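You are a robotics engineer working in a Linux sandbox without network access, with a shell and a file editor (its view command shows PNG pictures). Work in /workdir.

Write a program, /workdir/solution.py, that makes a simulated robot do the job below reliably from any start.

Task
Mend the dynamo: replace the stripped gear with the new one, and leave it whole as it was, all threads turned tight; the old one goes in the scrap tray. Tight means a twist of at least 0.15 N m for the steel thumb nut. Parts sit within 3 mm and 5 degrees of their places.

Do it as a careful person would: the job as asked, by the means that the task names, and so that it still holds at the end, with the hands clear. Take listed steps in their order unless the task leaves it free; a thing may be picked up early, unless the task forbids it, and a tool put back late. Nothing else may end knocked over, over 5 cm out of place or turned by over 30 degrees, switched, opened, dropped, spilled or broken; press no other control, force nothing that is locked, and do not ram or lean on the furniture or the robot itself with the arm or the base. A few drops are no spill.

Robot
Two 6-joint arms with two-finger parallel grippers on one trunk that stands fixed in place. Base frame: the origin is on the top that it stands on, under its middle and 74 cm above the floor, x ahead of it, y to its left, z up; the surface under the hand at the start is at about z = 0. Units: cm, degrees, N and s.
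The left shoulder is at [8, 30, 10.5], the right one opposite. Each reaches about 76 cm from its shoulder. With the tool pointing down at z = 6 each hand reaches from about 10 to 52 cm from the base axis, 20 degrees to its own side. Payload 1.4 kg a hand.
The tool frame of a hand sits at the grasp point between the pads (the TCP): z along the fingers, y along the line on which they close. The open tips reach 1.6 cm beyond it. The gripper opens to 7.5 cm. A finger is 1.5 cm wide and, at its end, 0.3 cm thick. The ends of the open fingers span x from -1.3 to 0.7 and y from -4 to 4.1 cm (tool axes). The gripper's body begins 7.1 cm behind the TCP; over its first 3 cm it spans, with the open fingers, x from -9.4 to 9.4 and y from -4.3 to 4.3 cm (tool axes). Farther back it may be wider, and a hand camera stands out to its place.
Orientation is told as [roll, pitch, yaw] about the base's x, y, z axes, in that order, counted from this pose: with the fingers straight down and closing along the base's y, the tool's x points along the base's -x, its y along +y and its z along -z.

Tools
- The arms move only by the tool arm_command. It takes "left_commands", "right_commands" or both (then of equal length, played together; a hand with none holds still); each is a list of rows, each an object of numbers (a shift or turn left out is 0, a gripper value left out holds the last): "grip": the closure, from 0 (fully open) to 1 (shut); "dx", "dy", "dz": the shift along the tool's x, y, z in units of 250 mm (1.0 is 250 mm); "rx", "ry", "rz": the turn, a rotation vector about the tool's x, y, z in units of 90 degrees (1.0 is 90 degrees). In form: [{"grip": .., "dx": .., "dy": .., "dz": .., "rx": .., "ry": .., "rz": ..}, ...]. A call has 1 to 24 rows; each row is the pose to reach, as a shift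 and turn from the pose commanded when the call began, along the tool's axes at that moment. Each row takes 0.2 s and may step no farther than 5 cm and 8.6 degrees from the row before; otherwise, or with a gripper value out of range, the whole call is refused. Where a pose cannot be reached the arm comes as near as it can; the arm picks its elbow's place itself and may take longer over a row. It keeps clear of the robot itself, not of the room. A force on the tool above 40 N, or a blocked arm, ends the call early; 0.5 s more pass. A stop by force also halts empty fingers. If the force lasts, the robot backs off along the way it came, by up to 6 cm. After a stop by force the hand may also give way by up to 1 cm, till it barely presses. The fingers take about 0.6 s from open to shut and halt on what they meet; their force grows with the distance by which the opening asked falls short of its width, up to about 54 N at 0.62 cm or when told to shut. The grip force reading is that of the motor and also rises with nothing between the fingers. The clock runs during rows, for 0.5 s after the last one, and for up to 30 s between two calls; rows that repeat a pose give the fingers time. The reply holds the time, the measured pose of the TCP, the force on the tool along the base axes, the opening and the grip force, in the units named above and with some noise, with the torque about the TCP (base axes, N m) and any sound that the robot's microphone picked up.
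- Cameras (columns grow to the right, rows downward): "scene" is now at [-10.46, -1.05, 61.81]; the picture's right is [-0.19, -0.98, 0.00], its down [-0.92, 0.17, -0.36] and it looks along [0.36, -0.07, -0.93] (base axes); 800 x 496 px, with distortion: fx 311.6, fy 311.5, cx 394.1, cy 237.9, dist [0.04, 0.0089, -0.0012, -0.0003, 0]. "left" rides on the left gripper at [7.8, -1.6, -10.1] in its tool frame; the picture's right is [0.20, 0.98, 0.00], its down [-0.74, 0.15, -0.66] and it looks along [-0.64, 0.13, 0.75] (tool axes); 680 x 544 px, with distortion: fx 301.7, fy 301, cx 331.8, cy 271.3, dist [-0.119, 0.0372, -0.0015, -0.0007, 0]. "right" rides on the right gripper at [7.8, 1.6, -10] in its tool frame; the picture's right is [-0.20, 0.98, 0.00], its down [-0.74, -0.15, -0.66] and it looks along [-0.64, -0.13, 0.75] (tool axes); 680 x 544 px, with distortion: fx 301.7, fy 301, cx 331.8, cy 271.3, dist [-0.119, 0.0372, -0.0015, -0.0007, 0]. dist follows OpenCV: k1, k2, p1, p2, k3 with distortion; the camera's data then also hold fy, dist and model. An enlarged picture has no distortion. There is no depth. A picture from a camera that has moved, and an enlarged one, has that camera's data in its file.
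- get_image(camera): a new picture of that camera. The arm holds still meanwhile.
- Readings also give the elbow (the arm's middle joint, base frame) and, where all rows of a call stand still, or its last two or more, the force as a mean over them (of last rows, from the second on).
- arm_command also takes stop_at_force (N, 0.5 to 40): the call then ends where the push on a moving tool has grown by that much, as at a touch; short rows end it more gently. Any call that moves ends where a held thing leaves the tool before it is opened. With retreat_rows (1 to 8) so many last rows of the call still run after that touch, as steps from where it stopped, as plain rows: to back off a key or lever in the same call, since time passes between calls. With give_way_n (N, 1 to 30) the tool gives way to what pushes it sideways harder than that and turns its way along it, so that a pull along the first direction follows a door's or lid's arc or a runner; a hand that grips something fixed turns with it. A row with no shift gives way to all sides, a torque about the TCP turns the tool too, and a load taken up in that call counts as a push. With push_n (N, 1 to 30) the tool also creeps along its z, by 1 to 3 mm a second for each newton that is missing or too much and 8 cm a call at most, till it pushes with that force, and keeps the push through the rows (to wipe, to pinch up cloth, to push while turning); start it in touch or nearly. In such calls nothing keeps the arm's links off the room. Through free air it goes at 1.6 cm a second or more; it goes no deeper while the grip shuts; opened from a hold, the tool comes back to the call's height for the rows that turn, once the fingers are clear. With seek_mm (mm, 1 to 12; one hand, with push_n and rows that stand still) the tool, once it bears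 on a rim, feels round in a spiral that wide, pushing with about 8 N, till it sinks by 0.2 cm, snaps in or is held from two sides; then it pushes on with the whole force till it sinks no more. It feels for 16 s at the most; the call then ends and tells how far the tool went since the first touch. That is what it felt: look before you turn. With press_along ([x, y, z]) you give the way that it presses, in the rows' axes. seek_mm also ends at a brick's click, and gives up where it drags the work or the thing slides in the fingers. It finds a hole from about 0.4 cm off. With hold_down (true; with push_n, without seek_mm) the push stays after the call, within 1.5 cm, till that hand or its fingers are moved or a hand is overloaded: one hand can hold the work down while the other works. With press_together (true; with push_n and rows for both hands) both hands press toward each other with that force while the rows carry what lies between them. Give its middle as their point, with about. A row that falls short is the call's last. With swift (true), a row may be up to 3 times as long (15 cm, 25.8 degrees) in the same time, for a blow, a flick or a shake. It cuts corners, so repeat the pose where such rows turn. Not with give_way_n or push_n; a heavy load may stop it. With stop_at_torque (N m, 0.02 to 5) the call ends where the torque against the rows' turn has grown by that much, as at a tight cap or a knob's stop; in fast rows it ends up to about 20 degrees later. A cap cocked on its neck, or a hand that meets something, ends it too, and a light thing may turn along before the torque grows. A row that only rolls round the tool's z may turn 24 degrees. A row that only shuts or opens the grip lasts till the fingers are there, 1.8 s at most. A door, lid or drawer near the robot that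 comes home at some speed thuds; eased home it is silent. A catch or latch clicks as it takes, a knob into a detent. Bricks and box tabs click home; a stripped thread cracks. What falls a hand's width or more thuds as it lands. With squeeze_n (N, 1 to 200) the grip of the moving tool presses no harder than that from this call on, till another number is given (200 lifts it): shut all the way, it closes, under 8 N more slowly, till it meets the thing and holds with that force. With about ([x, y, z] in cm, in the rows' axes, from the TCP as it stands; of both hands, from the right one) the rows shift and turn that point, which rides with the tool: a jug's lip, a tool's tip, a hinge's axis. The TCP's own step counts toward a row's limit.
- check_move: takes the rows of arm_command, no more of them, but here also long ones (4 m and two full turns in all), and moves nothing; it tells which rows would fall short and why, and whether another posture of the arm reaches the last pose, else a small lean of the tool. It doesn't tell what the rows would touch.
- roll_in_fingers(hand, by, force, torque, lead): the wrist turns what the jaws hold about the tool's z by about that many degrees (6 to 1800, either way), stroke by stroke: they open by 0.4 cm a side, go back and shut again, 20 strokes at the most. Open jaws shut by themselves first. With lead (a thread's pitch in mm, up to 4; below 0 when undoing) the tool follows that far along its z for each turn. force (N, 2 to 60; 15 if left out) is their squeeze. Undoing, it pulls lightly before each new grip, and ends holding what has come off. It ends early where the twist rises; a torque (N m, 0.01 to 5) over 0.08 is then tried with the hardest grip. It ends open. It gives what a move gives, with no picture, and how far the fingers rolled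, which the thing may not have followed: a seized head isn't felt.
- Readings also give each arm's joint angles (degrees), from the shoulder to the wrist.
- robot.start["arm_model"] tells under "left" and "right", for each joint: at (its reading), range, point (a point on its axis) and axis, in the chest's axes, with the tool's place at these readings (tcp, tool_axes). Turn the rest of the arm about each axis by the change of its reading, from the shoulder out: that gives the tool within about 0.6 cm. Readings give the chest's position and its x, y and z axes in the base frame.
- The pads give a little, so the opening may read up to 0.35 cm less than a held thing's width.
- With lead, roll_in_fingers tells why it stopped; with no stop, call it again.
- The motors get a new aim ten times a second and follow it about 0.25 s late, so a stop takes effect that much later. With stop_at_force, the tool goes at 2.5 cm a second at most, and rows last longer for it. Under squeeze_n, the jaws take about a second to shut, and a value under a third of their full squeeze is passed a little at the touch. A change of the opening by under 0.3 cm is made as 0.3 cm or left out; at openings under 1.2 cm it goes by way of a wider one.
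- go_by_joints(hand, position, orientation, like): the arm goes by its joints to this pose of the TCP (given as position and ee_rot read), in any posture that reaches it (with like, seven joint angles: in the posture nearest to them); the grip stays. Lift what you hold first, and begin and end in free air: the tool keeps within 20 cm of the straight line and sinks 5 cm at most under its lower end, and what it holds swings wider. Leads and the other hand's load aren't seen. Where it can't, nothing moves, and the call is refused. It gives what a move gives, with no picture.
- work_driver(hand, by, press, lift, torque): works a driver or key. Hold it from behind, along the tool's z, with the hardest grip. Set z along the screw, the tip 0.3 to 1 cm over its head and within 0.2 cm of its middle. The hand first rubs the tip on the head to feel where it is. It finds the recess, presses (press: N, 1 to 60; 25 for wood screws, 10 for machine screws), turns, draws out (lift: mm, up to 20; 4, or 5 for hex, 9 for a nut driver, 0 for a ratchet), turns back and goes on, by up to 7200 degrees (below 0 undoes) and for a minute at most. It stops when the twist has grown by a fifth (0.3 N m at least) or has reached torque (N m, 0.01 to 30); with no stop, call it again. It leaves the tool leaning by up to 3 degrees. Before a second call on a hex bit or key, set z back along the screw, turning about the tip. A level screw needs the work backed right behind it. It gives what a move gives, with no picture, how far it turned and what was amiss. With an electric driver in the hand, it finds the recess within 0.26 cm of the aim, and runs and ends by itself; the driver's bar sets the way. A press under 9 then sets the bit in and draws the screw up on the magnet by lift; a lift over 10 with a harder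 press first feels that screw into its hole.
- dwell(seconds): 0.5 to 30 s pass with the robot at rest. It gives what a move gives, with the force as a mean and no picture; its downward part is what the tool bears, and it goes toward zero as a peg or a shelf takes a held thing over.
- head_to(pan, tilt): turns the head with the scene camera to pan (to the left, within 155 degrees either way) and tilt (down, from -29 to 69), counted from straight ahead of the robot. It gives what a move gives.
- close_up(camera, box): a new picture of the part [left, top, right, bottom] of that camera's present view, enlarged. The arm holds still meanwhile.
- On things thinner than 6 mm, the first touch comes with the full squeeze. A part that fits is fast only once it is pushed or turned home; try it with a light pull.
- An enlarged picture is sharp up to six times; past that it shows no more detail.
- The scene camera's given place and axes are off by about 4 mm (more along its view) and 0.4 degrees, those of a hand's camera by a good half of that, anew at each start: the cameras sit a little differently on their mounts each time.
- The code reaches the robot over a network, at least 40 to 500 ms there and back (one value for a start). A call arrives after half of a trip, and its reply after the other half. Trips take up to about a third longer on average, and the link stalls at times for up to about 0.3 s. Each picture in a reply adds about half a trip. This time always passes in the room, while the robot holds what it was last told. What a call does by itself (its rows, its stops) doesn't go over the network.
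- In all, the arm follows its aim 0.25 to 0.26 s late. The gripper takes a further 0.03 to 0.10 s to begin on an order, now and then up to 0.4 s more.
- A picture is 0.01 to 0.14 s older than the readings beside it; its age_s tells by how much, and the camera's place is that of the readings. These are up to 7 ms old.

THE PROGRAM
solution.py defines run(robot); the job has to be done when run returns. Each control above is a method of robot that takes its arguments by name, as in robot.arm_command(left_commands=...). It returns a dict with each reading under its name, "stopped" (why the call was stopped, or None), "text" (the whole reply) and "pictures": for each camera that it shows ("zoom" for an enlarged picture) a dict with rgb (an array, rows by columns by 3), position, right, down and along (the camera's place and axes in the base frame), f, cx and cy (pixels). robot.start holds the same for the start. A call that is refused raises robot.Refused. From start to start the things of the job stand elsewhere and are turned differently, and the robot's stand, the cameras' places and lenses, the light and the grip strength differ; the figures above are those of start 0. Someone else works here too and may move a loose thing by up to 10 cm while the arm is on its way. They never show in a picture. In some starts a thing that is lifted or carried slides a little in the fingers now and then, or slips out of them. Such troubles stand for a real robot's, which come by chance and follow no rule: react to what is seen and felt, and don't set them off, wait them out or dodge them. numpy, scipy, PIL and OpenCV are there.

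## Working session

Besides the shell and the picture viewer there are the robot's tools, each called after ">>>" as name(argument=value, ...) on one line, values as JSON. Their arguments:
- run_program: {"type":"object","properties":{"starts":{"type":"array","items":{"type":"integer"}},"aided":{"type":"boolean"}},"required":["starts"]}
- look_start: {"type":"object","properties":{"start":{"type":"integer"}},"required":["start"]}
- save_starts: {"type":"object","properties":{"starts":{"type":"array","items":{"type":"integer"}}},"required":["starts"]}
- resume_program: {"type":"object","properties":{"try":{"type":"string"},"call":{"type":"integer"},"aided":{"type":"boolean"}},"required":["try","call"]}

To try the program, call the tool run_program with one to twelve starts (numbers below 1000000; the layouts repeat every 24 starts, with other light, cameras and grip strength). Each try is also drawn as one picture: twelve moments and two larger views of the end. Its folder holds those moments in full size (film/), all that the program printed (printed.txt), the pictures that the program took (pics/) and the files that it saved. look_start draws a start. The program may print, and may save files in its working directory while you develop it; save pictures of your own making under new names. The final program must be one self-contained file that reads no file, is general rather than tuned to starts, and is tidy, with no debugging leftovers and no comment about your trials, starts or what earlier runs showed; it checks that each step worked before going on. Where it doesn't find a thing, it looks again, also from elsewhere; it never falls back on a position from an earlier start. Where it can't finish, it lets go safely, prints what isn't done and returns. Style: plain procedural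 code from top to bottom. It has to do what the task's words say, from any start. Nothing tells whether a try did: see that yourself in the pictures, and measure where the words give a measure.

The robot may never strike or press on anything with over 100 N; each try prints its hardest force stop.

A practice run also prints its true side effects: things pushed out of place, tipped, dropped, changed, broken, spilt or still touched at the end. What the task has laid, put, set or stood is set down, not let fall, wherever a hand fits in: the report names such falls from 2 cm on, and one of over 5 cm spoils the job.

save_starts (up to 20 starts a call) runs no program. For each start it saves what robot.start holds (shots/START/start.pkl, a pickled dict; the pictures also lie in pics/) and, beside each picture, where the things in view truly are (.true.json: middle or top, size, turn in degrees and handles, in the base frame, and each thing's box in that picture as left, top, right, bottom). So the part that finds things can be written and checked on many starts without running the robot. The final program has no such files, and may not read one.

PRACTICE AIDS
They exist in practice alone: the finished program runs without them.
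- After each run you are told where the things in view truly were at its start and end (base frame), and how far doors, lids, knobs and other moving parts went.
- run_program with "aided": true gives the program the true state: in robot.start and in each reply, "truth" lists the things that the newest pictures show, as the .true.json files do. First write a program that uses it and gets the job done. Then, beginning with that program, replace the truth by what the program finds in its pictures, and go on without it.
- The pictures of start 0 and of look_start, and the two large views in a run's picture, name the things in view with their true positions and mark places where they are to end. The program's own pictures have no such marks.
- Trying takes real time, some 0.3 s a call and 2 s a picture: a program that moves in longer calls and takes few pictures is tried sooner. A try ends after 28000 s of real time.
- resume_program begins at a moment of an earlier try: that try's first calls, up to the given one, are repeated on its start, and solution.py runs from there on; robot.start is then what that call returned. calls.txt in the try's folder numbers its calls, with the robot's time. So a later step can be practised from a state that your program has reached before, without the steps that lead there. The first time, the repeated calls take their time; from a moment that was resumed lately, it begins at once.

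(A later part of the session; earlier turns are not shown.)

```bash
cd /workdir/dev; cat p1_geom.py p2_arm.py
```

```text
import cv2
import numpy as np
from scipy.linalg import block_diag
from scipy.ndimage import map_coordinates
from scipy.spatial.transform import Rotation

inv = np.linalg.inv
SIDE = {'left': 1.0, 'right': -1.0}
FOOT = {'left': (6.0, 30.0), 'right': (6.0, -30.0)}
DOWN = np.diag([-1.0, 1.0, -1.0, 1.0])
JOINT_LIMITS = np.array([[-148, 148], [-88, 118], [2, 175], [-88, 88], [2, 178], [-118, 118]], float)


# ---------------------------------------------------------------- geometry

def pose(x=0.0, y=0.0, z=0.0, rx=0.0, ry=0.0, rz=0.0):
    """A 4 x 4 pose from a shift and a rotation vector in degrees."""
    T = np.eye(4)
    T[:3, :3] = cv2.Rodrigues(np.radians([rx, ry, rz]))[0]
    T[:3, 3] = x, y, z
    return T


def numbers(T):
    """The inverse of pose()."""
    return np.r_[T[:3, 3], Rotation.from_matrix(T[:3, :3]).as_rotvec(degrees=True)]


def carry(T, points):
    return np.asarray(points, float) @ T[:3, :3].T + T[:3, 3]


def unit(v):
    return v / np.maximum(np.linalg.norm(v, axis=-1, keepdims=True), 1e-9)


def wrap(angle, period=360.0):
    return (angle + period / 2) % period - period / 2


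def heading(T):
    return np.degrees(np.arctan2(-T[0, 1], T[1, 1]))


def upright(x, y, z, yaw):
    """The pose of a hand that points straight down."""
    return pose(x, y, z, rz=yaw) @ DOWN


def jacobian(function, x, step=1e-3):
    at = function(x)
    return at, np.stack([(function(x + d) - at) / step for d in np.eye(len(x)) * step], 1)


def forward(hand, q):
    s = SIDE[hand]
    return (pose(*FOOT[hand], 10.5, rz=-s * q[0]) @ pose(2, ry=q[1]) @ pose(z=26.4, ry=q[2] - 90)
            @ pose(24.5, 0, 6, ry=q[3] - 90) @ pose(z=-7.4, rx=s * (q[4] - 90)) @ pose(rz=s * q[5])
            @ pose(-4.44, 0, -16.6) @ DOWN)


def backward(hand, T):
    """The joint angles that give a pose with the hand pointing roughly down."""
    s = SIDE[hand]
    U = T @ DOWN
    wrist = carry(U, [4.44, 0, 16.6]) - [*FOOT[hand], 10.5]
    swing = np.degrees(np.arctan2(wrist[1], wrist[0]))
    pitch, lean, roll = Rotation.from_matrix((pose(rz=-swing) @ U)[:3, :3]).as_euler('YXZ', degrees=True)
    r = np.hypot(wrist[0], wrist[1]) - 2 + 7.4 * np.sin(np.radians(pitch))
    z = wrist[2] + 7.4 * np.cos(np.radians(pitch))
    upper, fore, span = 26.4, np.hypot(24.5, 6), np.hypot(r, z)
    at_shoulder = np.degrees(np.arccos(np.clip((upper ** 2 + span ** 2 - fore ** 2) / (2 * upper * span), -1, 1)))
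    at_elbow = np.degrees(np.arccos(np.clip((upper ** 2 + fore ** 2 - span ** 2) / (2 * upper * fore), -1, 1)))
    shoulder = np.degrees(np.arctan2(r, z)) - at_shoulder
    elbow = 180 - at_elbow + np.degrees(np.arctan2(6, 24.5))
    return np.array([-s * swing, shoulder, elbow, pitch + 180 - shoulder - elbow, 90 + s * lean, s * roll])


def joint_margin(q):
    return min((q - JOINT_LIMITS[:, 0]).min(), (JOINT_LIMITS[:, 1] - q).min())


# ---------------------------------------------------------------- pictures

def camera_pose(pic):
    u, _, vt = np.linalg.svd(np.array([pic['right'], pic['down'], pic['along']], float).T)
    T = pose(*pic['position'])
    T[:3, :3] = u @ vt
    return T


def project(pic, points):
    depth = np.maximum(points[..., 2], 0.5)
    x, y = points[..., 0] / depth, points[..., 1] / depth
    if pic.get('dist') is not None:
        k1, k2, p1, p2, k3 = pic['dist']
        r2 = np.minimum(x * x + y * y, 3.0)
        k = 1 + r2 * (k1 + r2 * (k2 + r2 * k3))
        x, y = (x * k + 2 * p1 * x * y + p2 * (r2 + 2 * x * x),
                y * k + p1 * (r2 + 2 * y * y) + 2 * p2 * x * y)
    return np.stack([pic['f'] * x + pic['cx'], pic.get('fy', pic['f']) * y + pic['cy']], -1)


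def sample(image, pixels):
    if image.ndim == 3:
        return np.stack([sample(image[..., c], pixels) for c in range(image.shape[2])], -1)
    return map_coordinates(image, [pixels[..., 1], pixels[..., 0]], order=1, mode='nearest')


def within(pic, pixels, margin=6):
    rows, columns = pic['rgb'].shape[:2]
    return ((pixels > margin) & (pixels < [columns - margin, rows - margin])).all(-1)


def in_view(pic, pixels):
    return within(pic, pixels) & (sample(pic['hidden'], pixels) < 0.5)


def prepared(pic):
    """The picture with its colour as floats and with maps of its blueness, darkness, tone and hidden parts."""
    colour = np.asarray(pic['rgb'], np.float32)
    soft = cv2.GaussianBlur(colour, (0, 0), 0.7)
    blue = (soft[..., 2] - soft[..., 0]) / (soft[..., 2] + soft[..., 0] + 20)
    return dict(pic, colour=colour, soft=soft, blue=blue, dark=-np.log(soft.mean(2) + 10), tone=np.log(soft + 25),
                hidden=np.zeros_like(blue))


def edge_normals(pic, T, points, outward, along):
    """The pixels of outline points and the outward normals there."""
    at = project(pic, carry(T, points))
    tangent = unit(project(pic, carry(T, points + 0.02 * along)) - at)
    normal = np.stack([tangent[:, 1], -tangent[:, 0]], -1)
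    sign = np.sign(np.sum(normal * (project(pic, carry(T, points + 0.02 * outward)) - at), -1))
    return at, normal * sign[:, None]


def find_steps(feature, at, normal, reach, inside=-np.inf, outside=np.inf):
    """Along each normal, the place and the size of the largest fall of a map, or change of a colour."""
    k = 6
    t = np.arange(-reach - k / 2, reach + k / 2 + 0.01, 0.5)
    values = np.atleast_3d(sample(feature, at[:, None] + normal[:, None] * t[:, None]))
    sums = np.cumsum(np.pad(values, ((0, 0), (1, 0), (0, 0))), 1)
    i = np.arange(k, len(t) - k)
    before, after = (sums[:, i] - sums[:, i - k]) / k, (sums[:, i + k + 1] - sums[:, i + 1]) / k
    if feature.ndim == 3:
        fall = np.linalg.norm(before - after, axis=-1)
    else:
        before, after = before[..., 0], after[..., 0]
        fall = (before - after) * (before > np.reshape(inside, (-1, 1))) * (after < np.reshape(outside, (-1, 1)))
    best = (fall * (1 - 0.3 * np.abs(t[i]) / reach)).argmax(1)
    return t[i][best], fall[np.arange(len(at)), best]


def sharpen_steps(pic, at, normal, offset):
    """The same places to a fraction of a pixel, from the colours on both sides."""
    t = np.linspace(-3, 3, 25)
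    profile = sample(pic['colour'], at[:, None] + normal[:, None] * (offset[:, None] + t)[..., None])
    inner, outer = profile[:, :4].mean(1), profile[:, -4:].mean(1)
    change = inner - outer
    share = np.einsum('ijk,ik->ij', profile - outer[:, None], change) / (np.sum(change ** 2, 1)[:, None] + 1e-6)
    return offset + (np.clip(share, 0, 1).mean(1) - 0.5) * 6.25


def robust_fit(misfit, x, scale, prior, steps=5):
    """Least squares that disregards outliers; prior is the inverse covariance of x about zero."""
    for _ in range(steps):
        error, J = jacobian(misfit, x)
        weight = 1 / (1 + (error / scale) ** 2) ** 2 / scale ** 2
        information = J.T @ (J * weight[:, None]) + prior
        x = x - np.linalg.solve(information, J.T @ (weight * error) + prior @ x)
    return x, misfit(x), information


def box_outline(low, high, radius, eye, gap=0.35):
    """Points, outward normals and directions along the outline of a box with rounded edges."""
    low, high = np.array(low, float) + radius, np.array(high, float) - radius
    found = []
    for a in range(3):
        b, c = (a + 1) % 3, (a + 2) % 3
        for sb, sc in ((-1, -1), (-1, 1), (1, -1), (1, 1)):
            corner = np.zeros(3)
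            corner[b], corner[c] = (high if sb > 0 else low)[b], (high if sc > 0 else low)[c]
            sight = (eye - corner) * (np.arange(3) != a)
            sine = radius / np.linalg.norm(sight)
            for s in (-1, 1):
                normal = s * np.cross(unit(sight), np.eye(3)[a]) * np.sqrt(1 - sine ** 2) + unit(sight) * sine
                if normal[b] * sb > 0 and normal[c] * sc > 0:
                    for t in np.linspace(low[a] + 0.1, high[a] - 0.1, max(2, int((high[a] - low[a]) / gap))):
                        found.append([corner + radius * normal + t * np.eye(3)[a], normal, np.eye(3)[a]])
    return np.array(found).transpose(1, 0, 2)


def cogs(count, root, tip, root_angle=1.0, tip_angle=0.0, points=120):
    """The outline of a toothed wheel, with a tooth on its x axis."""
    a = (np.arange(points) + 0.5) * 360 / points
    r = np.interp(np.abs(wrap(a, 360 / count)), [tip_angle, root_angle], [tip, root])
    fine = a[:, None] + [-0.1, 0.1]
    slope = np.diff(np.interp(np.abs(wrap(fine, 360 / count)), [tip_angle, root_angle], [tip, root]))[:, 0] / np.radians(0.2)
    radial = np.stack([np.cos(np.radians(a)), np.sin(np.radians(a))], 1)
    return radial * r[:, None], unit(radial * r[:, None] - radial[:, ::-1] * [-1, 1] * slope[:, None])


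def circle(radius, x=0.0, points=40):
    places, outward = cogs(1, radius, radius, points=points)
    return places + [x, 0], outward


def line(start, end, points):
    return np.linspace(start, end, points), np.tile(unit(np.subtract(end, start))[::-1] * [1, -1], (points, 1))


def shape(*walls):
    """Upright walls, each an outline with its lower and upper level, as rows of x, y, normal, low and high."""
    return np.vstack([np.c_[places, outward, np.tile([low, high], (len(places), 1))] for (places, outward), low, high in walls])


def wall_outline(walls, eye):
    """Points, outward normals and directions along the outline of such walls."""
    facing = np.sum(walls[:, 2:4] * (eye[:2] - walls[:, :2]), 1) > 0
    zero = np.zeros(len(walls))
    return (np.c_[walls[:, :2], np.where(facing, walls[:, 4], walls[:, 5])], np.c_[walls[:, 2:4], zero],
            np.c_[-walls[:, 3], walls[:, 2], zero])


# ---------------------------------------------------------------- what is known of the robot and the room

# The ends of straight stretches of the left hand's open fingers' outline, in the tool frame.
FINGER_EDGES = np.array([
    [0.580, -4.483, -1.268, 0.578, -4.071, 1.006], [0.582, -5.705, -4.180, 0.594, -4.752, -1.917],
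    [-0.997, -3.682, 0.841, -2.777, -3.774, -0.808], [0.656, 4.077, 1.073, 0.664, 4.482, -1.248],
    [0.677, 4.728, -1.885, 0.684, 5.684, -4.192], [-2.644, 3.830, -0.893, -0.967, 3.761, 0.926],
    [-0.334, 3.755, 1.435, 0.452, 3.791, 1.523]]).reshape(-1, 2, 3)
FINGER_HULL = np.array([[x, y, z] for z, xs, ys in ((1.65, (-0.7, 0.8), (0, 0.5)), (-4.4, (-6.6, 0.8), (0, 2.9)),
                                                    (-7.5, (-9.4, -1), (0, 3.2))) for x in xs for y in ys])
BODY_HULL = np.array([[x, y, z] for x in (-9.4, -1.4) for y in (-5.2, 5.2) for z in (-5.4, -9)])
TIP = 1.55
# The outlines of the trunk's foot and of the near end of the left arm's plate.
ROBOT_FEET = np.vstack([circle(5.2)[0], line((2.4, 20), (9.6, 20), 20)[0], line((9.6, 20), (9.6, 30), 20)[0]])
CASE_LOW, CASE_HIGH = (-12.25, -5.5, 0.0), (12.25, 5.5, 3.8)

# The state of the filter: for each arm six lasting joint errors, six passing ones (play) and a
# shift; then the dynamo's x, y and heading.
ARM_SLOT = {'left': 0, 'right': 15}
LASTING = np.array([0.6, 0.8, 0.7, 2.8, 2.0, 2.8])
PASSING = np.array([0.16, 0.07, 0.07, 0.12, 0.12, 0.15])
S = {}


class Trouble(Exception):
    """A step that did not work and could not be made good."""


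class Slipped(Exception):
    """What a hand held has left it."""


def begin(robot):
    S.update(robot=robot, read=robot.start, state=np.zeros(33), mount={}, lens=robot.start['pictures'], place={},
             held=dict.fromkeys(SIDE), span={}, fallen=set(), heard='')
    S['doubt'] = {hand: arm_cover(hand) for hand in SIDE}
    S['cover'] = block_diag(S['doubt']['left'], S['doubt']['right'], np.eye(3))
    for hand in SIDE:
        S['mount'][hand] = inv(read_pose(hand)) @ camera_pose(robot.start['pictures'][hand])


def arm_cover(hand):
    """The covariance of an arm's errors: where the hand stands at first, they tilt it but hardly shift it."""
    mix = np.eye(15)
    mix[12:, :6] = -jacobian(lambda q: forward(hand, q)[:3, 3], backward(hand, read_pose(hand)))[1]
    return mix @ np.diag(np.r_[LASTING, PASSING, 0.5, 0.5, 0.4] ** 2) @ mix.T


def read_pose(hand):
    T = pose(*S['read'][hand + '_position'])
    T[:3, :3] = Rotation.from_euler('xyz', S['read'][hand + '_ee_rot'], degrees=True).as_matrix()
    return T @ DOWN


def opening(hand):
    return S['read'][hand + '_grip_width']


def true_pose(hand, state=None):
    """Where the hand truly is, given its readings and its joints' errors."""
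    e = (S['state'] if state is None else state)[ARM_SLOT[hand]:]
    q = backward(hand, read_pose(hand))
    return pose(*e[12:15]) @ forward(hand, q + e[:6] + e[6:12])


def joints_for(hand, T):
    """The joint readings at which the hand truly has this pose."""
    e = S['state'][ARM_SLOT[hand]:]
    return backward(hand, pose(*-e[12:15]) @ T) - e[:6] - e[6:12]


def winding(hand, T):
    """A pose's heading as the joints make it up, which does not wrap round."""
    q = joints_for(hand, T)
    return SIDE[hand] * (q[5] - q[0])


def dynamo(state=None):
    x, y, yaw = (S['state'] if state is None else state)[-3:]
    return pose(x, y, rz=yaw)


def loosen_dynamo(shift, turn):
    S['cover'][-3:, -3:] += np.diag([shift, shift, turn]) ** 2


def loosen_arm(hand, share):
    slot = slice(ARM_SLOT[hand], ARM_SLOT[hand] + 15)
    S['cover'][slot, slot] += share ** 2 * S['doubt'][hand]


def note_motion(hand, before):
    """Let the filter forget the joints' play, by as much as the arm has moved."""
    moved = np.abs(backward(hand, read_pose(hand)) - backward(hand, before)).max()
    keep = np.exp(-0.1 - moved / 10)
    slot = np.arange(6) + ARM_SLOT[hand] + 6
    scale = np.ones_like(S['state'])
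    scale[slot] = keep
    S['state'] *= scale
    S['cover'] *= np.outer(scale, scale)
    S['cover'][slot, slot] += PASSING ** 2 * (1 - keep ** 2)
    S['cover'][slot - 6, slot - 6] += 0.0002 * moved


# ---------------------------------------------------------------- moving

def act(hand, control, /, **arguments):
    before = read_pose(hand)
    S['read'] = getattr(S['robot'], control)(**arguments)
    S['heard'] += str(S['read'].get('heard') or '')
    note_motion(hand, before)
    odd(hand, control, arguments)
    if S['held'][hand] and opening(hand) < S['span'][hand] - 0.6:
        lose(hand)
    return S['read']


def lose(hand):
    """Note that the held part has fallen, and about where."""
    name, here = S['held'][hand], true_pose(hand)
    S['held'][hand] = None
    S['place'][hand, name] = pose(*here[:2, 3], rz=heading(here))
    S['fallen'].add((hand, name))
    raise Slipped(f'the {name} has slipped out of the {hand} hand')


def rows_of(steps, **more):
    return [dict(zip(('dx', 'dy', 'dz', 'rx', 'ry', 'rz'), map(float, numbers(step) / [25, 25, 25, 90, 90, 90])), **more)
            for step in steps]


def send(hand, steps, grip=None, **options):
    """Play poses that are given in the frame of the tool as it is now."""
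    rows = rows_of(steps) if grip is None else rows_of(steps, grip=float(grip))
    return act(hand, 'arm_command', **{hand + '_commands': rows}, **options)


def from_foot(hand, place):
    """The distance and the bearing of a place from an arm's foot."""
    x, y = place[:2] - FOOT[hand]
    return np.hypot(x, y), np.degrees(np.arctan2(y, x))


def way_round(hand, start, goal):
    """Poses on an arc about the arm's foot, where the straight way would pass too near to it."""
    (r0, a0), (r1, a1) = from_foot(hand, start[:3, 3]), from_foot(hand, goal[:3, 3])
    nearest = min(from_foot(hand, place)[0] for place in np.linspace(start[:3, 3], goal[:3, 3], 21))
    if nearest > min(15.5, r0 - 1, r1 - 1):
        return []
    ends = [a0, wrap(heading(start) - a0)], [a1, wrap(heading(goal) - a1)]
    return [pose(*FOOT[hand], rz=bearing) @ upright(18, 0, goal[2, 3], roll)
            for bearing, roll in np.linspace(*ends, int(abs(a1 - a0) // 55) + 3)[1:-1]]


def reachable(hand, goal):
    """Whether the hand can come down to this pose from above."""
    q = joints_for(hand, goal)
    if joint_margin(q) < 0 or abs(q[5]) > 108:
        return False
    above = pose(z=11 - goal[2, 3]) @ goal
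    way = way_round(hand, true_pose(hand), above) + [above, goal]
    rows = rows_of([inv(read_pose(hand)) @ forward(hand, joints_for(hand, T)) for T in way])
    verdict = S['robot'].check_move(**{hand + '_commands': rows})['text']
    return str(len(rows)) not in verdict.split('(')[0]


def move(hand, goal, pace=2.5, spin=7.5, rest=0, pivot=(0, 0, 0), **options):
    """Go to a true pose, a pivot in the tool frame on a straight line; tell whether the move ran to its end."""
    for _ in range(4):
        here, origin = true_pose(hand), inv(read_pose(hand))
        shift = carry(goal, pivot) - carry(here, pivot)
        turn = winding(hand, goal) - winding(hand, here)
        lean = numbers(inv(here) @ pose(rz=-turn) @ goal)[3:]
        count = int(max(1, np.ceil(np.linalg.norm(shift) / pace), np.ceil((abs(turn) + np.linalg.norm(lean)) / spin)))
        steps = []
        for f in np.arange(1, min(count, 24 - rest) + 1) / count:
            T = pose(rz=turn * f) @ here @ pose(0, 0, 0, *lean * f)
            T[:3, 3] = carry(here, pivot) + shift * f - T[:3, :3] @ pivot
            q = np.clip(joints_for(hand, T), JOINT_LIMITS[:, 0] + 0.5, JOINT_LIMITS[:, 1] - 0.5)
            steps.append(origin @ forward(hand, q))
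        reply = send(hand, steps + steps[-1:] * rest, **options)
        if reply['stopped'] or 'out of reach' in reply['text']:
            return False
        if len(steps) == count:
            return True
    return False


def set_opening(hand, width):
    send(hand, [np.eye(4)], grip=1 - width / 7.5, squeeze_n=200)


def shut(hand, force):
    send(hand, [np.eye(4)] * 3, grip=1, squeeze_n=force)
    return opening(hand)


# ---------------------------------------------------------------- looking

def picture(camera):
    pic = prepared(S['robot'].get_image(camera=camera)['pictures'][camera])
    if camera in SIDE:
        pic['hidden'] = gripper_mask(camera, pic)
    return pic


def gripper_mask(hand, pic):
    mask = np.zeros(pic['rgb'].shape[:2], np.uint8)
    finger = FINGER_HULL + [0, opening(hand) / 2, 0]
    for hull in (finger, finger * [1, -1, 1], BODY_HULL):
        cv2.fillConvexPoly(mask, cv2.convexHull(project(pic, carry(inv(S['mount'][hand]), hull)).astype(np.int32)), 1)
    return mask.astype(np.float32)


def enlarged(hand, point, width):
    """A close-up of a point that is given in the tool frame, about so many centimetres wide."""
    lens = S['lens'][hand]
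    rows, columns = lens['rgb'].shape[:2]
    point = carry(inv(S['mount'][hand]), point)
    size = np.clip(width * lens['f'] / point[2], columns / 6, columns) * np.array([1, rows / columns])
    corner = np.clip(project(lens, point) - size / 2, 0, [columns, rows] - size)
    box = [int(round(v)) for v in np.r_[corner, corner + size]]
    return prepared(S['robot'].close_up(camera=hand, box=box)['pictures']['zoom'])


def hand_camera(hand, state=None):
    return true_pose(hand, state) @ S['mount'][hand]


def fit_mount(hand, pic):
    """Find where the camera sits on the hand from the outline of the open fingers."""
    edges = FINGER_EDGES * [1, SIDE[hand], 1]
    t = np.linspace(0, 1, 20)[:, None]
    points = (edges[:, :1] * (1 - t) + edges[:, 1:] * t).reshape(-1, 3)
    along = np.repeat(unit(edges[:, 1] - edges[:, 0]), 20, 0)

    def pixels(x, points):
        return project(pic, carry(inv(pose(*x) @ S['mount'][hand]), points))

    x = np.zeros(3)
    for reach in (20, 10, 5, 2, 2):
        at = pixels(x, points)
        normal = SIDE[hand] * unit(pixels(x, points + 0.02 * along) - at)[:, ::-1] * [1, -1]
        offset, fall = find_steps(pic['dark'], at, normal, reach, inside=-4.6)
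        seen = at + normal * (sharpen_steps(pic, at, normal, offset) if reach < 5 else offset)[:, None]
        x, error, _ = robust_fit(lambda x: np.sum((pixels(x, points) - seen) * normal, 1)[fall > 0.25],
                                 x, max(reach / 3, 0.5), np.eye(3) / 0.5 ** 2)
    S['mount'][hand] = pose(*x) @ S['mount'][hand]
    return np.sum(np.abs(error) < 0.7) > 100


def fit_case(pic, guess, prior, reaches, x=np.zeros(6)):
    """Fit the case's outline from a guess of its pose in the camera's frame; give the step from that guess, the
    information in it and the number of points that fit, which is none where the outline runs through even colour."""
    for reach in reaches:
        T = pose(*x) @ guess
        points, outward, along = box_outline(CASE_LOW, CASE_HIGH, 0.25, inv(T)[:3, 3])
        at, normal = edge_normals(pic, T, points, outward, along)
        top = (points[:, 2] > 3) & (along[:, 2] == 0)
        offset, fall = find_steps(pic['blue'], at, normal, reach, np.where(top, 0.12, -0.15), np.where(top, 0.05, -0.12))
        seen = at + normal * (sharpen_steps(pic, at, normal, offset) if reach < 5 else offset)[:, None]
        use = in_view(pic, seen) & (fall > np.where(top, 0.2, 0.1)) & (carry(T, points)[:, 2] > 2)
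        weight = np.where(top, 1, 0.2)
        x, error, information = robust_fit(
            lambda x: (weight * np.sum((project(pic, carry(pose(*x) @ guess, points)) - seen) * normal, 1))[use],
            x, reach / 3 if reach > 3 else 0.4, prior)
    sides = sample(pic['blue'], np.array([at - 3 * normal, at + 3 * normal]))
    astray = ((sides > 0.15).all(0) | (sides < -0.12).all(0) & top) & in_view(pic, at)
    return x, information, int(np.sum((np.abs(error) < 0.6) * np.where(top[use], 1, 0.5))) * (astray.sum() < 9)


def prior_about(T, spread):
    """The inverse covariance of a step pose(*x) @ T, from the spreads along and about T's own axes."""
    J = jacobian(lambda x: numbers(T @ pose(*x) @ inv(T)), np.zeros(6))[1]
    return inv(J @ np.diag(spread) ** 2 @ J.T)


def sight_case(hand, pic, most_surprise=4.0):
    """Correct the filter by the case's outline in a hand's picture; tell whether that was found."""
    def case_in_camera(state):
        return inv(hand_camera(hand, state)) @ dynamo(state)

    guess = case_in_camera(S['state'])
    J = jacobian(lambda state: numbers(case_in_camera(state) @ inv(guess)), S['state'])[1]
    spread = J @ S['cover'] @ J.T + np.eye(6) * 1e-6
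    blur = 300 * np.radians(np.sqrt(np.trace(spread[3:, 3:]))) + 15 * np.sqrt(np.trace(spread[:3, :3]))
    reaches = [r for r in (40, 25, 15, 8) if r < 5 * blur] + [4, 3, 3]
    variances, axes = np.linalg.eigh(spread)
    strides = 1.5 * (axes * np.sqrt(np.abs(variances))).T[2:] if blur > 15 else np.zeros((0, 6))
    x, information, count = max((fit_case(pic, guess, inv(spread), reaches, start) for start in [np.zeros(6), *strides, *-strides]),
                                key=lambda fit: fit[2])
    surprise = np.sqrt(x @ inv(spread) @ x)
    if surprise > 3.5 or count < 60: trace('case', hand, count, 'surprise', round(surprise, 1), x.round(2))
    if count < 42 or surprise > most_surprise:
        return False
    gain = S['cover'] @ J.T @ inv(spread)
    S['state'] = S['state'] + gain @ x
    cover = S['cover'] - gain @ (spread - inv(information)) @ gain.T
    S['cover'] = (cover + cover.T) / 2
    return True
```

```bash
cd /workdir/dev; cat p3_find.py p3_more.py
```

```text
# ---------------------------------------------------------------- finding things

def plan_view(pic, camera, z, low, high, step):
    """The picture as seen from above on the level z: its grid of places, their colours and which are in view."""
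    grid = np.stack(np.meshgrid(np.arange(low[0], high[0], step), np.arange(low[1], high[1], step), [z], indexing='ij'), -1)[:, :, 0]
    local = carry(inv(camera), grid)
    pixels = project(pic, local)
    seen = within(pic, pixels, 2) & (local[..., 2] > 0.55 * np.linalg.norm(local, axis=-1))
    return grid, sample(pic['soft'], pixels), seen & (sample(pic['hidden'], pixels) < 0.5)


def contrast(a, b):
    return (a - b) / (a + b + 20)


def is_blue(colour):
    return contrast(colour[..., 2], colour[..., 0]) > 0.14


def is_red(colour):
    return (contrast(colour[..., 0], colour[..., 1]) > 0.27) & (contrast(colour[..., 1], colour[..., 2]) < 0.15)


def is_yellow(colour):
    return (contrast(colour[..., 1], colour[..., 2]) > 0.32) & (contrast(colour[..., 0], colour[..., 1]) < 0.2)


def is_plain(colour):
    """Neither wood nor any strong colour."""
    warmth = contrast(colour[..., 0], colour[..., 2])
    strength = contrast(colour.max(-1), colour.min(-1))
    wood = warmth[(warmth > 0.07) & (strength < 0.36)]
    return (warmth < 0.5 * (np.median(wood) if wood.size > 100 else 0.15)) & (strength < 0.17)


def is_bare(colour):
    """Of the table's own colour."""
    hue = np.stack([contrast(colour[..., 0], colour[..., 2]), contrast(colour[..., 0], colour[..., 1])], -1)
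    wood = hue[(hue[..., 0] > 0.07) & (hue[..., 0] < 0.36)]
    usual = np.median(wood, 0) if len(wood) else np.ones(2)
    return (hue[..., 0] > 0.5 * usual[0]) & (hue[..., 0] < usual[0] + 0.17) & (np.abs(hue[..., 1] - usual[1]) < 0.06)


def best_places(grid, values, size, pattern, yaws, count=1, bias=0.0):
    """The poses at which a pattern of weights fits a plan view best, each with its score."""
    step = grid[1, 0, 0] - grid[0, 0, 0]
    u, v = np.meshgrid(*[np.arange(-round(size / step), round(size / step) + 1) * step] * 2, indexing='ij')
    scores = np.array([cv2.filter2D(values.astype(np.float32), -1, pattern(c * u + s * v, c * v - s * u).astype(np.float32),
                                    borderType=cv2.BORDER_CONSTANT)
                       for c, s in zip(np.cos(np.radians(yaws)), np.sin(np.radians(yaws)))])
    best, found = scores.max(0) + bias, []
    for _ in range(count):
        i = np.unravel_index(best.argmax(), best.shape)
        found.append((best[i], pose(*grid[i][:2], rz=yaws[scores[(slice(None),) + i].argmax()])))
        best[np.linalg.norm(grid - grid[i], axis=-1) < 2] = -1
    return found


def share(mask):
    return mask / mask.sum()


def case_pattern(u, v):
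    beyond = np.maximum(np.abs(u) - 12.25, np.abs(v) - 5.5)
    return share((beyond < 0) & (beyond > -1.5)) - 0.7 * share((beyond > 0.3) & (beyond < 2.5))


def spot_dynamo(pic, camera):
    """The dynamo's x, y and heading from anywhere in a picture, or None."""
    grid, colour, seen = plan_view(pic, camera, CASE_HIGH[2], (-5, -30), (45, 40), 0.2)
    score, rough = best_places(grid, is_blue(colour) & seen, 17, case_pattern, np.arange(-180, 0, 2))[0]
    if score < 0.35:
        return None
    guess = inv(camera) @ rough
    x, _, count = fit_case(pic, guess, prior_about(guess, [1.5, 1.5, 0.1, 0.1, 0.1, 4]), (20, 10, 6, 3, 3))
    found = camera @ pose(*x) @ guess
    return np.r_[found[:2, 3], heading(found)] if count > 40 else None


def place_dynamo(found):
    S['state'][-3:] = found
    S['cover'][-3:], S['cover'][:, -3:] = 0, 0
    loosen_dynamo(0.7, 1.0)


def find_dynamo(pic):
    """Find the dynamo with the scene camera, turning the head where this picture does not show it."""
    for pan, tilt in ((0, 69), (30, 65), (-30, 65), (0, 50), (0, 69)):
        found = spot_dynamo(pic, camera_pose(pic))
        trace('SCENE', found)
        if found is not None:
            return place_dynamo(found)
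        S['read'] = S['robot'].head_to(pan=pan, tilt=tilt)
        pic = picture('scene')
    raise Trouble('the dynamo is not to be found')


def look(hand):
    """Take a picture with the hand's camera and bring what is known of the dynamo's place up to date."""
    pic = picture(hand)
    if sight_case(hand, pic):
        return pic
    for shift, turn, share in ((0.3, 1.5, 0.0), (1.5, 6.0, 0.0), (0.0, 0.0, 0.7)):
        loosen_dynamo(shift, turn)
        loosen_arm(hand, share)
        if sight_case(hand, pic, 8.0):
            return pic
    found = spot_dynamo(pic, hand_camera(hand))
    trace('RESPOT', found)
    if found is not None:
        place_dynamo(found)
        if sight_case(hand, pic, 8.0):
            return pic
    find_dynamo(picture('scene'))
    return pic


def case_raised(hand, u):
    """How far the case stands above its place on the table at u; infinite where it is not seen."""
    pic = picture(hand)
    guess = inv(hand_camera(hand)) @ dynamo()
    x, _, count = fit_case(pic, guess, prior_about(guess @ pose(-u), [0.1, 0.1, 0.15, 0.5, 2.0, 0.5]), (25, 15, 8, 4, 3))
    trace('raised', count, carry(inv(guess) @ pose(*x) @ guess, [u, 0, 0]).round(2))
    return carry(inv(guess) @ pose(*x) @ guess, [u, 0, 0])[2] if count > 30 else np.inf


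def disc_pattern(radius, rim):
    return lambda u, v: share(np.hypot(u, v) < radius) - share(np.abs(np.hypot(u, v) - radius - rim) < rim / 2)


OUTLINES = {
    'nut': shape((circle(1.205, points=80), 1.45, 1.45), (circle(0.335), 1.45, 1.45)),
    'knob': shape((cogs(12, 2.2, 2.345, 10, 2, 144), 1.12, 2.17)),
    'new gear': shape((cogs(20, 1.77, 2.19, 6.2, 1.8, 240), 0, 0.6), (circle(0.325), 1.8, 1.8)),
    'bar': shape((line((-11, -1.6), (11, -1.6), 60), 0.5, 0.5), (line((11, 1.6), (-11, 1.6), 60), 0.5, 0.5),
                 (line((11.5, -1.4), (11.5, 1.4), 12), 0.5, 0.5), (line((-11.5, 1.4), (-11.5, -1.4), 12), 0.5, 0.5),
                 (circle(0.68, -3.5, 30), 0.5, 0.5), (circle(0.35, -10, 10), 0.5, 0.5), (circle(0.35, 10, 10), 0.5, 0.5))}


def edge_strength(pic, walls, T, shifts):
    """How much of an outline lies on edges of the picture, for a pose moved by each of many shifts along its own axes."""
    points, outward, along = wall_outline(walls, inv(T)[:3, 3])
    normal = edge_normals(pic, T, points, outward, along)[1]
    at = project(pic, carry(T, points + shifts[:, None]))
    span = normal * max(1.5, 0.045 * pic['f'] / T[2, 3])
    change = np.linalg.norm(sample(pic['tone'], at + span) - sample(pic['tone'], at - span), axis=-1)
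    return (np.minimum(change, 0.6) * within(pic, at)).mean(1)


def fit_outline(pic, name, guess, spread, shifts, turns=(0,)):
    """A thing's pose in the camera's frame, searched about a guess, and the share of its outline that fits."""
    walls = OUTLINES[name]
    shifts = np.stack(np.meshgrid(*shifts), -1).reshape(-1, 3)
    scores = [edge_strength(pic, walls, guess @ pose(rz=turn), carry(pose(rz=-turn), shifts)) for turn in turns]
    i, j = np.unravel_index(np.argmax(scores), np.shape(scores))
    guess = guess @ pose(rz=turns[i])
    x = numbers(guess @ pose(*carry(pose(rz=-turns[i]), shifts[j])) @ inv(guess))
    prior = prior_about(guess @ pose(rz=-turns[i]), spread)
    for reach in np.maximum(np.array([0.12, 0.06, 0.04]) * pic['f'] / guess[2, 3], 2.5):
        T = pose(*x) @ guess
        points, outward, along = wall_outline(walls, inv(T)[:3, 3])
        at, normal = edge_normals(pic, T, points, outward, along)
        offset, fall = find_steps(pic['tone'], at, normal, reach)
        seen = at + normal * sharpen_steps(pic, at, normal, offset)[:, None]
        use = within(pic, seen) & (fall > 0.1)
        x, error, _ = robust_fit(lambda x: np.sum((project(pic, carry(pose(*x) @ guess, points)) - seen) * normal, 1)[use],
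                                 x, reach / 3, prior)
    if 'DBG' in globals(): DBG.update(at=project(pic, carry(pose(*x) @ guess, points)), good=seen[use][np.abs(error) < reach / 2], bad=seen[use][np.abs(error) >= reach / 2])
    return pose(*x) @ guess, np.sum(np.abs(error) < reach / 2) / max(within(pic, at).sum(), 1)


def bar_pattern(u, v):
    beyond = np.maximum(np.abs(u) - 11.5, np.abs(v) - 1.6)
    return share(beyond < 0) - share((beyond > 0.4) & (beyond < 1.4))


# For each loose part: the level of its widest face and of the fingertips above its foot, its width in the grip,
# the grip's force, the angle after which it looks the same, and its pattern in a plan view.
PARTS = {
    'knob': dict(level=1.7, tips=0.65, width=4.42, force=40, period=30, size=4.5, pattern=disc_pattern(2.1, 1.3)),
    'nut': dict(level=1.45, tips=0.4, width=2.44, force=25, period=0, size=2.5, pattern=disc_pattern(1.1, 0.7)),
    'bar': dict(level=0.5, tips=-0.05, width=3.15, force=45, period=180, size=13.5, pattern=bar_pattern),
    'new gear': dict(level=0.6, tips=0.85, width=1.75, force=30, period=18, size=4, pattern=disc_pattern(1.9, 1.0)),
    'old gear': dict(level=0.6, tips=0.85, width=1.75, force=30, period=18, size=4, pattern=disc_pattern(1.8, 1.0))}
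OUTLINES['old gear'] = OUTLINES['new gear']
NEAR = np.arange(-0.42, 0.43, 0.06)


def turns_of(name):
    period = PARTS[name]['period']
    return np.arange(-period / 2, period / 2, 3) if 0 < period < 90 else (0,)


def on_case(point):
    u, v, _ = carry(inv(dynamo()), point)
    return abs(u) < CASE_HIGH[0] and abs(v) < CASE_HIGH[1]


def colour_of(name):
    return is_yellow if name == 'new gear' else is_plain


def patches(hand, pic, name, near, radius):
    """Places within a radius of a pose that have a part's colour and size, each as a score and a pose."""
    part, found, yaw = PARTS[name], [], heading(near)
    near, reach = near[:2, 3], radius + part['size']
    for floor in (0.3 if 'gear' in name else 0.0, CASE_HIGH[2]):
        grid, colour, seen = plan_view(pic, hand_camera(hand), floor + part['level'], near - reach, near + reach, max(0.1, reach / 130))
        yaws = np.arange(0, 180, 2) if name == 'bar' else [0]
        for score, T in best_places(grid, colour_of(name)(colour) & seen, part['size'], part['pattern'], yaws, 5):
            away = np.linalg.norm(T[:2, 3] - near)
            if score > 0.3 and away < radius and on_case(T[:3, 3]) == (floor > 1):
                turn = yaw + wrap(heading(T) - yaw, 180) if name == 'bar' else yaw
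                found.append((score - 0.02 * away, pose(*T[:2, 3], floor, rz=turn)))
    return found


def spot(hand, pic, name, near):
    """The pose of a part that stands upright at or about a place, from a hand's picture, or None."""
    camera = hand_camera(hand)
    for score, T in sorted([(0.6, near)] + patches(hand, pic, name, near, 15), key=lambda patch: -patch[0]):
        found, fit = fit_outline(pic, name, inv(camera) @ T, (0.4, 0.4, 0.02, 0.2, 0.2, 4), (NEAR, NEAR, [0]), turns_of(name))
        trace('spot', name, round(score, 2), round(fit, 2), numbers(T).round(2), numbers(camera @ found).round(2))
        if fit > (0.45 if name == 'old gear' else 0.55):
            return camera @ found
    return None


def spot_closely(hand, name, near):
    """The same from a close-up, for a part that is close below the hand."""
    if name == 'bar':
        pic = picture(hand)
    else:
        pic = enlarged(hand, carry(inv(true_pose(hand)) @ near, [0, 0, PARTS[name]['level']]), 2 * PARTS[name]['size'])
    camera = hand_camera(hand)
    found, fit = fit_outline(pic, name, inv(camera) @ near, (0.4, 0.4, 0.2, 1, 1, 2), (NEAR * 1.5, NEAR * 1.5, [-0.2, 0, 0.2]), turns_of(name))
    trace('closely', name, round(fit, 2), numbers(camera @ found).round(2))
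    return camera @ found if fit > 0.5 else None


def spot_tray(pic, camera):
    """The middle of the red tray, or None."""
    grid, colour, seen = plan_view(pic, camera, 1.2, (0, -45), (45, 15), 0.3)
    score, found = best_places(grid, is_red(colour) & seen, 11, disc_pattern(5.5, 2.5), [0])[0]
    trace('tray', round(score, 2), found[:2, 3])
    return found[:2, 3] if score > 0.42 else None


def tooth_phase(pic, camera, middle, radius, count, values):
    """The angle at which a wheel has a tooth, from a ring of its picture through the teeth."""
    places = circle(radius, points=count * 12)[0]
    ring = sample(values, project(pic, carry(inv(camera), np.c_[places, np.zeros(len(places))] + middle)))
    wave = np.mean(ring * np.exp(1j * count * np.arctan2(places[:, 1], places[:, 0])))
    return np.degrees(np.angle(wave)) / count, abs(wave)


def in_hand(hand, name, expected=None):
    """The pose of the held part in the tool frame, or None where it is not seen there."""
    if expected is None:
        expected = DOWN @ pose(z=-TIP - PARTS[name]['tips'])
    along, up = np.arange(-0.7, 0.71, 0.05), np.arange(-0.45, 0.46, 0.15)
    if name == 'bar':
        pic = picture(hand)
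        camera = S['mount'][hand]
        found, fit = fit_outline(pic, name, inv(camera) @ expected, (0.5, 0.15, 0.3, 0.5, 3, 0.7), (along, [-0.1, 0, 0.1], up))
        expected, spread, shifts, turns = camera @ found, (0.5, 0.02, 0.04, 0.2, 0.2, 0.1), (along / 2, [0], [0]), (0,)
        pic = enlarged(hand, carry(expected, [-2.5, 0, 0.5]), 7)
    else:
        fit, spread, shifts, turns = 1, (0.4, 0.15, 0.3, 0.5, 2, 4), (along, [-0.1, 0, 0.1], up), turns_of(name)
        pic = enlarged(hand, carry(expected, [0, 0, PARTS[name]['level']]), 4.6 if name == 'nut' else 7)
    camera = S['mount'][hand]
    found, close_fit = fit_outline(pic, name, inv(camera) @ expected, spread, shifts, turns)
    trace('in hand', name, round(fit, 2), round(close_fit, 2), numbers(DOWN @ camera @ found @ pose(z=TIP + PARTS[name]['tips'])).round(2))
    return camera @ found if min(fit, close_fit) > 0.45 else None


def level_on_axis(hand, name, home):
    """The level of a part's foot where it is on its stud, pin or shaft, or None where it is not there."""
    pic = picture(hand) if name == 'bar' else enlarged(
        hand, carry(inv(true_pose(hand)) @ dynamo() @ home, [0, 0, PARTS[name]['level']]), 2.4 * PARTS[name]['size'])
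    case = inv(hand_camera(hand)) @ dynamo()
    found, fit = fit_outline(pic, name, case @ home, (0.03, 0.03, 0.5, 0.3, 0.3, 0.3 if name == 'bar' else 4),
                             ([0], [0], np.arange(-0.3, 1.0, 0.05)), turns_of(name))
    x, y, z = (inv(home) @ inv(case) @ found)[:3, 3]
    trace('on axis', name, round(fit, 2), numbers(inv(home) @ inv(case) @ found).round(2))
    return home[2, 3] + z if fit > 0.5 and np.hypot(x, y) < 0.25 else None


# ---------------------------------------------------------------- recognising a part that has fallen

# The parts as stacks of cylinders (radius, low, high) with further rings on their faces (radius, level); the level
# of the waist, which is the middle of the widest cylinder, and the size of the smallest detail that counts.
SOLIDS = {
    'nut': dict(stack=[(0.75, 0, 0.4), (1.21, 0.6, 1.45)], rings=[(0.335, 0), (0.335, 1.45)], waist=1.0, grain=0.08),
    'knob': dict(stack=[(1.0, 0, 0.8), (2.25, 1.05, 2.1)], rings=[(0.36, 0), (1.4, 2.25)], waist=1.55, grain=0.15),
    'new gear': dict(stack=[(0.875, 0.6, 1.8), (1.98, 0, 0.6)], rings=[(0.325, 0), (0.325, 1.8)], waist=0.3, grain=0.17),
    'bar': dict(waist=0.5, grain=0.22)}
SOLIDS['old gear'] = SOLIDS['new gear']
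FIELD = 64


def lean_of(T):
    return np.degrees(np.arccos(np.clip(T[2, 2], -1, 1)))


def attitudes(name, yaw):
    if name == 'bar':
        return [pose(rz=yaw + turn) @ pose(ry=pitch) for turn in range(-88, 90, 4) for pitch in (0, 8, -8, 17, -17)]
    return [pose(rz=azimuth) @ pose(ry=lean) for lean in (0, 20, 40, 65, 90, 115, 140, 160, 180)
            for azimuth in np.linspace(0, 360, int(1 + 18 * np.sin(np.radians(lean))), endpoint=False)]


def solid_outline(name, eye):
    """Points and directions along those edges of a part that an eye sees, with the part's waist as origin."""
    solid, parts = SOLIDS[name], []
    eye = eye + [0, 0, solid['waist']]
    if name == 'bar':
        points, _, along = wall_outline(OUTLINES[name], eye)
        return points - [0, 0, solid['waist']], along
    for radius, level in [(r, z) for r, *levels in solid['stack'] for z in levels] + solid['rings']:
        a = np.linspace(0, 2 * np.pi, int(3.2 * radius / solid['grain']), endpoint=False)
        parts.append(np.stack([radius * np.cos(a), radius * np.sin(a), level + 0 * a, -np.sin(a), np.cos(a), 0 * a], 1))
    for radius, low, high in solid['stack']:
        z = np.arange(low + solid['grain'], high, 2 * solid['grain'])
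        for side in (-1, 1) if np.hypot(*eye[:2]) > 0.3 * abs(eye[2]) else ():
            a = np.arctan2(eye[1], eye[0]) + side * np.arccos(min(radius / np.hypot(*eye[:2]), 1))
            parts.append(np.stack(np.broadcast_arrays(radius * np.cos(a), radius * np.sin(a), z, 0, 0, 1), 1))
    points, along = np.hsplit(np.vstack(parts), 2)
    rays = points[:, None] + unit(eye - points)[:, None] * np.geomspace(0.1, 4, 14)[:, None]
    out, up = np.hypot(rays[..., 0], rays[..., 1]), rays[..., 2]
    hidden = np.any([(out < r - 0.01) & (up > low + 0.01) & (up < high - 0.01) for r, low, high in solid['stack']], (0, 2))
    return points[~hidden] - [0, 0, solid['waist']], along[~hidden]


def edge_view(hand, name, point):
    """A close-up, redrawn as if the camera faced a point, as a field of the doubled directions of the edges
    that lie next to the part's colour."""
    grain, camera = SOLIDS[name]['grain'], hand_camera(hand)
    pic = picture(hand) if name == 'bar' else enlarged(hand, carry(inv(true_pose(hand)), point), 2.3 * FIELD * grain)
    turn = Rotation.align_vectors([point - camera[:3, 3]], [camera[:3, 2]])[0].as_rotvec(degrees=True)
    T = pose(*camera[:3, 3], *turn) @ pose(*-camera[:3, 3]) @ camera
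    f = np.linalg.norm(point - camera[:3, 3]) / grain
    x, y = np.meshgrid(*[np.arange(-FIELD, FIELD) / f] * 2)
    rays = carry(inv(camera) @ T, np.stack([x, y, 1 + 0 * x], -1))
    pixels = project(pic, rays)
    down, right = np.gradient(sample(cv2.GaussianBlur(pic['tone'], (0, 0), 0.7 * pic['f'] / f), pixels), axis=(0, 1))
    field = np.sum((right + 1j * down) ** 2, -1) * in_view(pic, pixels)
    coloured = colour_of(name)(sample(pic['soft'], pixels))
    near = np.minimum(4 * cv2.GaussianBlur(coloured.astype(np.float32), (0, 0), 2.5), 1)
    return dict(f=f, cx=FIELD, cy=FIELD, back=inv(T), field=near * field / (np.abs(field) + 0.0016))


def template(view, name, T):
    """The pixels of a part's edges in a view, the weights that the field gets there, and the score due to chance."""
    T = view['back'] @ T
    points, along = solid_outline(name, inv(T)[:3, 3])
    at = project(view, carry(T, points))
    tangent = (project(view, carry(T, points + SOLIDS[name]['grain'] * along)) - at) @ [1, 1j]
    crowd = np.exp(-np.sum((at[:, None] - at) ** 2, -1) / 4) @ np.abs(tangent)
    weights = -np.conj(tangent ** 2) / (np.abs(tangent) * crowd + 1e-9) / 55
    return at, weights, 0.25 * np.abs(weights).sum() + 0.04 * min(7 * np.hypot(*(inv(view['back']) @ T)[:2, 2]), 1)


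def likeness(views, name, T):
    """How well a pose fits the views, each of which may be off a little."""
    shifts = np.stack(np.meshgrid(*[np.linspace(-2.4, 2.4, 9)] * 2), -1).reshape(-1, 2)
    strain = 0.5 * np.sum((shifts * min(SOLIDS[name]['grain'], 0.12)) ** 2, 1)
    scores = []
    for view in views:
        at, weights, chance = template(view, name, T)
        scores.append(np.max(np.real(sample(view['field'], at + shifts[:, None]) @ weights) - strain) - chance)
    return np.mean(scores)


def supported(name, points):
    """Whether a part can rest with its waist at these points: on the dynamo, or low beside it."""
    beyond = (np.abs(carry(inv(dynamo()), points)[..., :2]) - CASE_HIGH[:2]).max(-1)
    return ((points[..., 2] > 4) | (beyond > -0.5)) & ((points[..., 2] < 3.3) | (beyond < PARTS[name]['size'] - 1.5))


def likely_poses(views, name, point, turns, levels, spread):
    """For each attitude and each level, the pose of a part's waist near them that fits the views best; the best first."""
    found, grain = [], SOLIDS[name]['grain']
    spectra = [np.fft.fft2(view['field']) for view in views]
    across = np.arange(-spread, spread, grain)
    for level, heights in levels:
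        middle = np.r_[point[:2], level]
        grid = np.stack(np.meshgrid(across, across, heights), -1).reshape(-1, 3) + middle
        grid = grid[supported(name, grid)]
        cells = [np.round(project(view, carry(view['back'], grid))).astype(int).T % (2 * FIELD) for view in views]
        for turn in turns if len(grid) else ():
            total = 0
            for view, spectrum, (columns, rows) in zip(views, spectra, cells):
                at, weights, chance = template(view, name, pose(*middle) @ turn)
                kernel = np.zeros_like(spectrum)
                offsets = np.round(project(view, carry(view['back'], middle)) - at).astype(int) % (2 * FIELD)
                np.add.at(kernel, (offsets[:, 1], offsets[:, 0]), weights)
                scores = np.fft.ifft2(spectrum * np.fft.fft2(kernel)).real - chance
                total += (scores + cv2.dilate(scores, np.ones((3 if grain > 0.1 else 5,) * 2)) * 3)[rows, columns]
            found.append((total.max(), pose(*grid[total.argmax()]) @ turn))
    return [T for _, T in sorted(found, key=lambda entry: -entry[0])]


def refined(views, name, T):
    """Climb from a pose to the one that fits best; give the score and the pose."""
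    grain, best = SOLIDS[name]['grain'], likeness(views, name, T)
    steps = np.diag([grain, grain, 0.3, 8, 3, 1.5]) if name == 'bar' else np.diag([grain, grain, 0.3, 8, 8, 0])[:5]
    for step in [sign * scale * step for scale in (1, 1, 0.4, 0.4) for step in steps for sign in (1, -1)]:
        for _ in range(4):
            trial = pose(*step[:3]) @ T @ pose(0, 0, 0, *step[3:])
            score = likeness(views, name, trial)
            if score <= best:
                break
            best, T = score, trial
    return best, T


def best_pose(views, name, near):
    """The score and the pose of a part's waist that fit the views of a place best."""
    levels = [(level, np.arange(-1.25, 1.3, 0.25)) for level in (1.4, 4.2, 5.6, 8.2)]
    distinct = []
    for T in likely_poses(views, name, near[:3, 3], attitudes(name, heading(near)), levels, min(38 * SOLIDS[name]['grain'], 5)):
        if len(distinct) < 5 and all(T[:3, 2] @ U[:3, 2] < 0.98 or np.linalg.norm((T - U)[:3, 3]) > 1 for U in distinct):
            distinct.append(T)
    return max((refined(views, name, T) for T in distinct), key=lambda fit: fit[0])


def waist_height(name, T):
    """How high a round part's waist lies above its lowest point."""
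    solid = SOLIDS[name]
    return max(r * np.hypot(*T[:2, 2]) - (z - solid['waist']) * T[2, 2] for r, *levels in solid['stack'] for z in levels)
```

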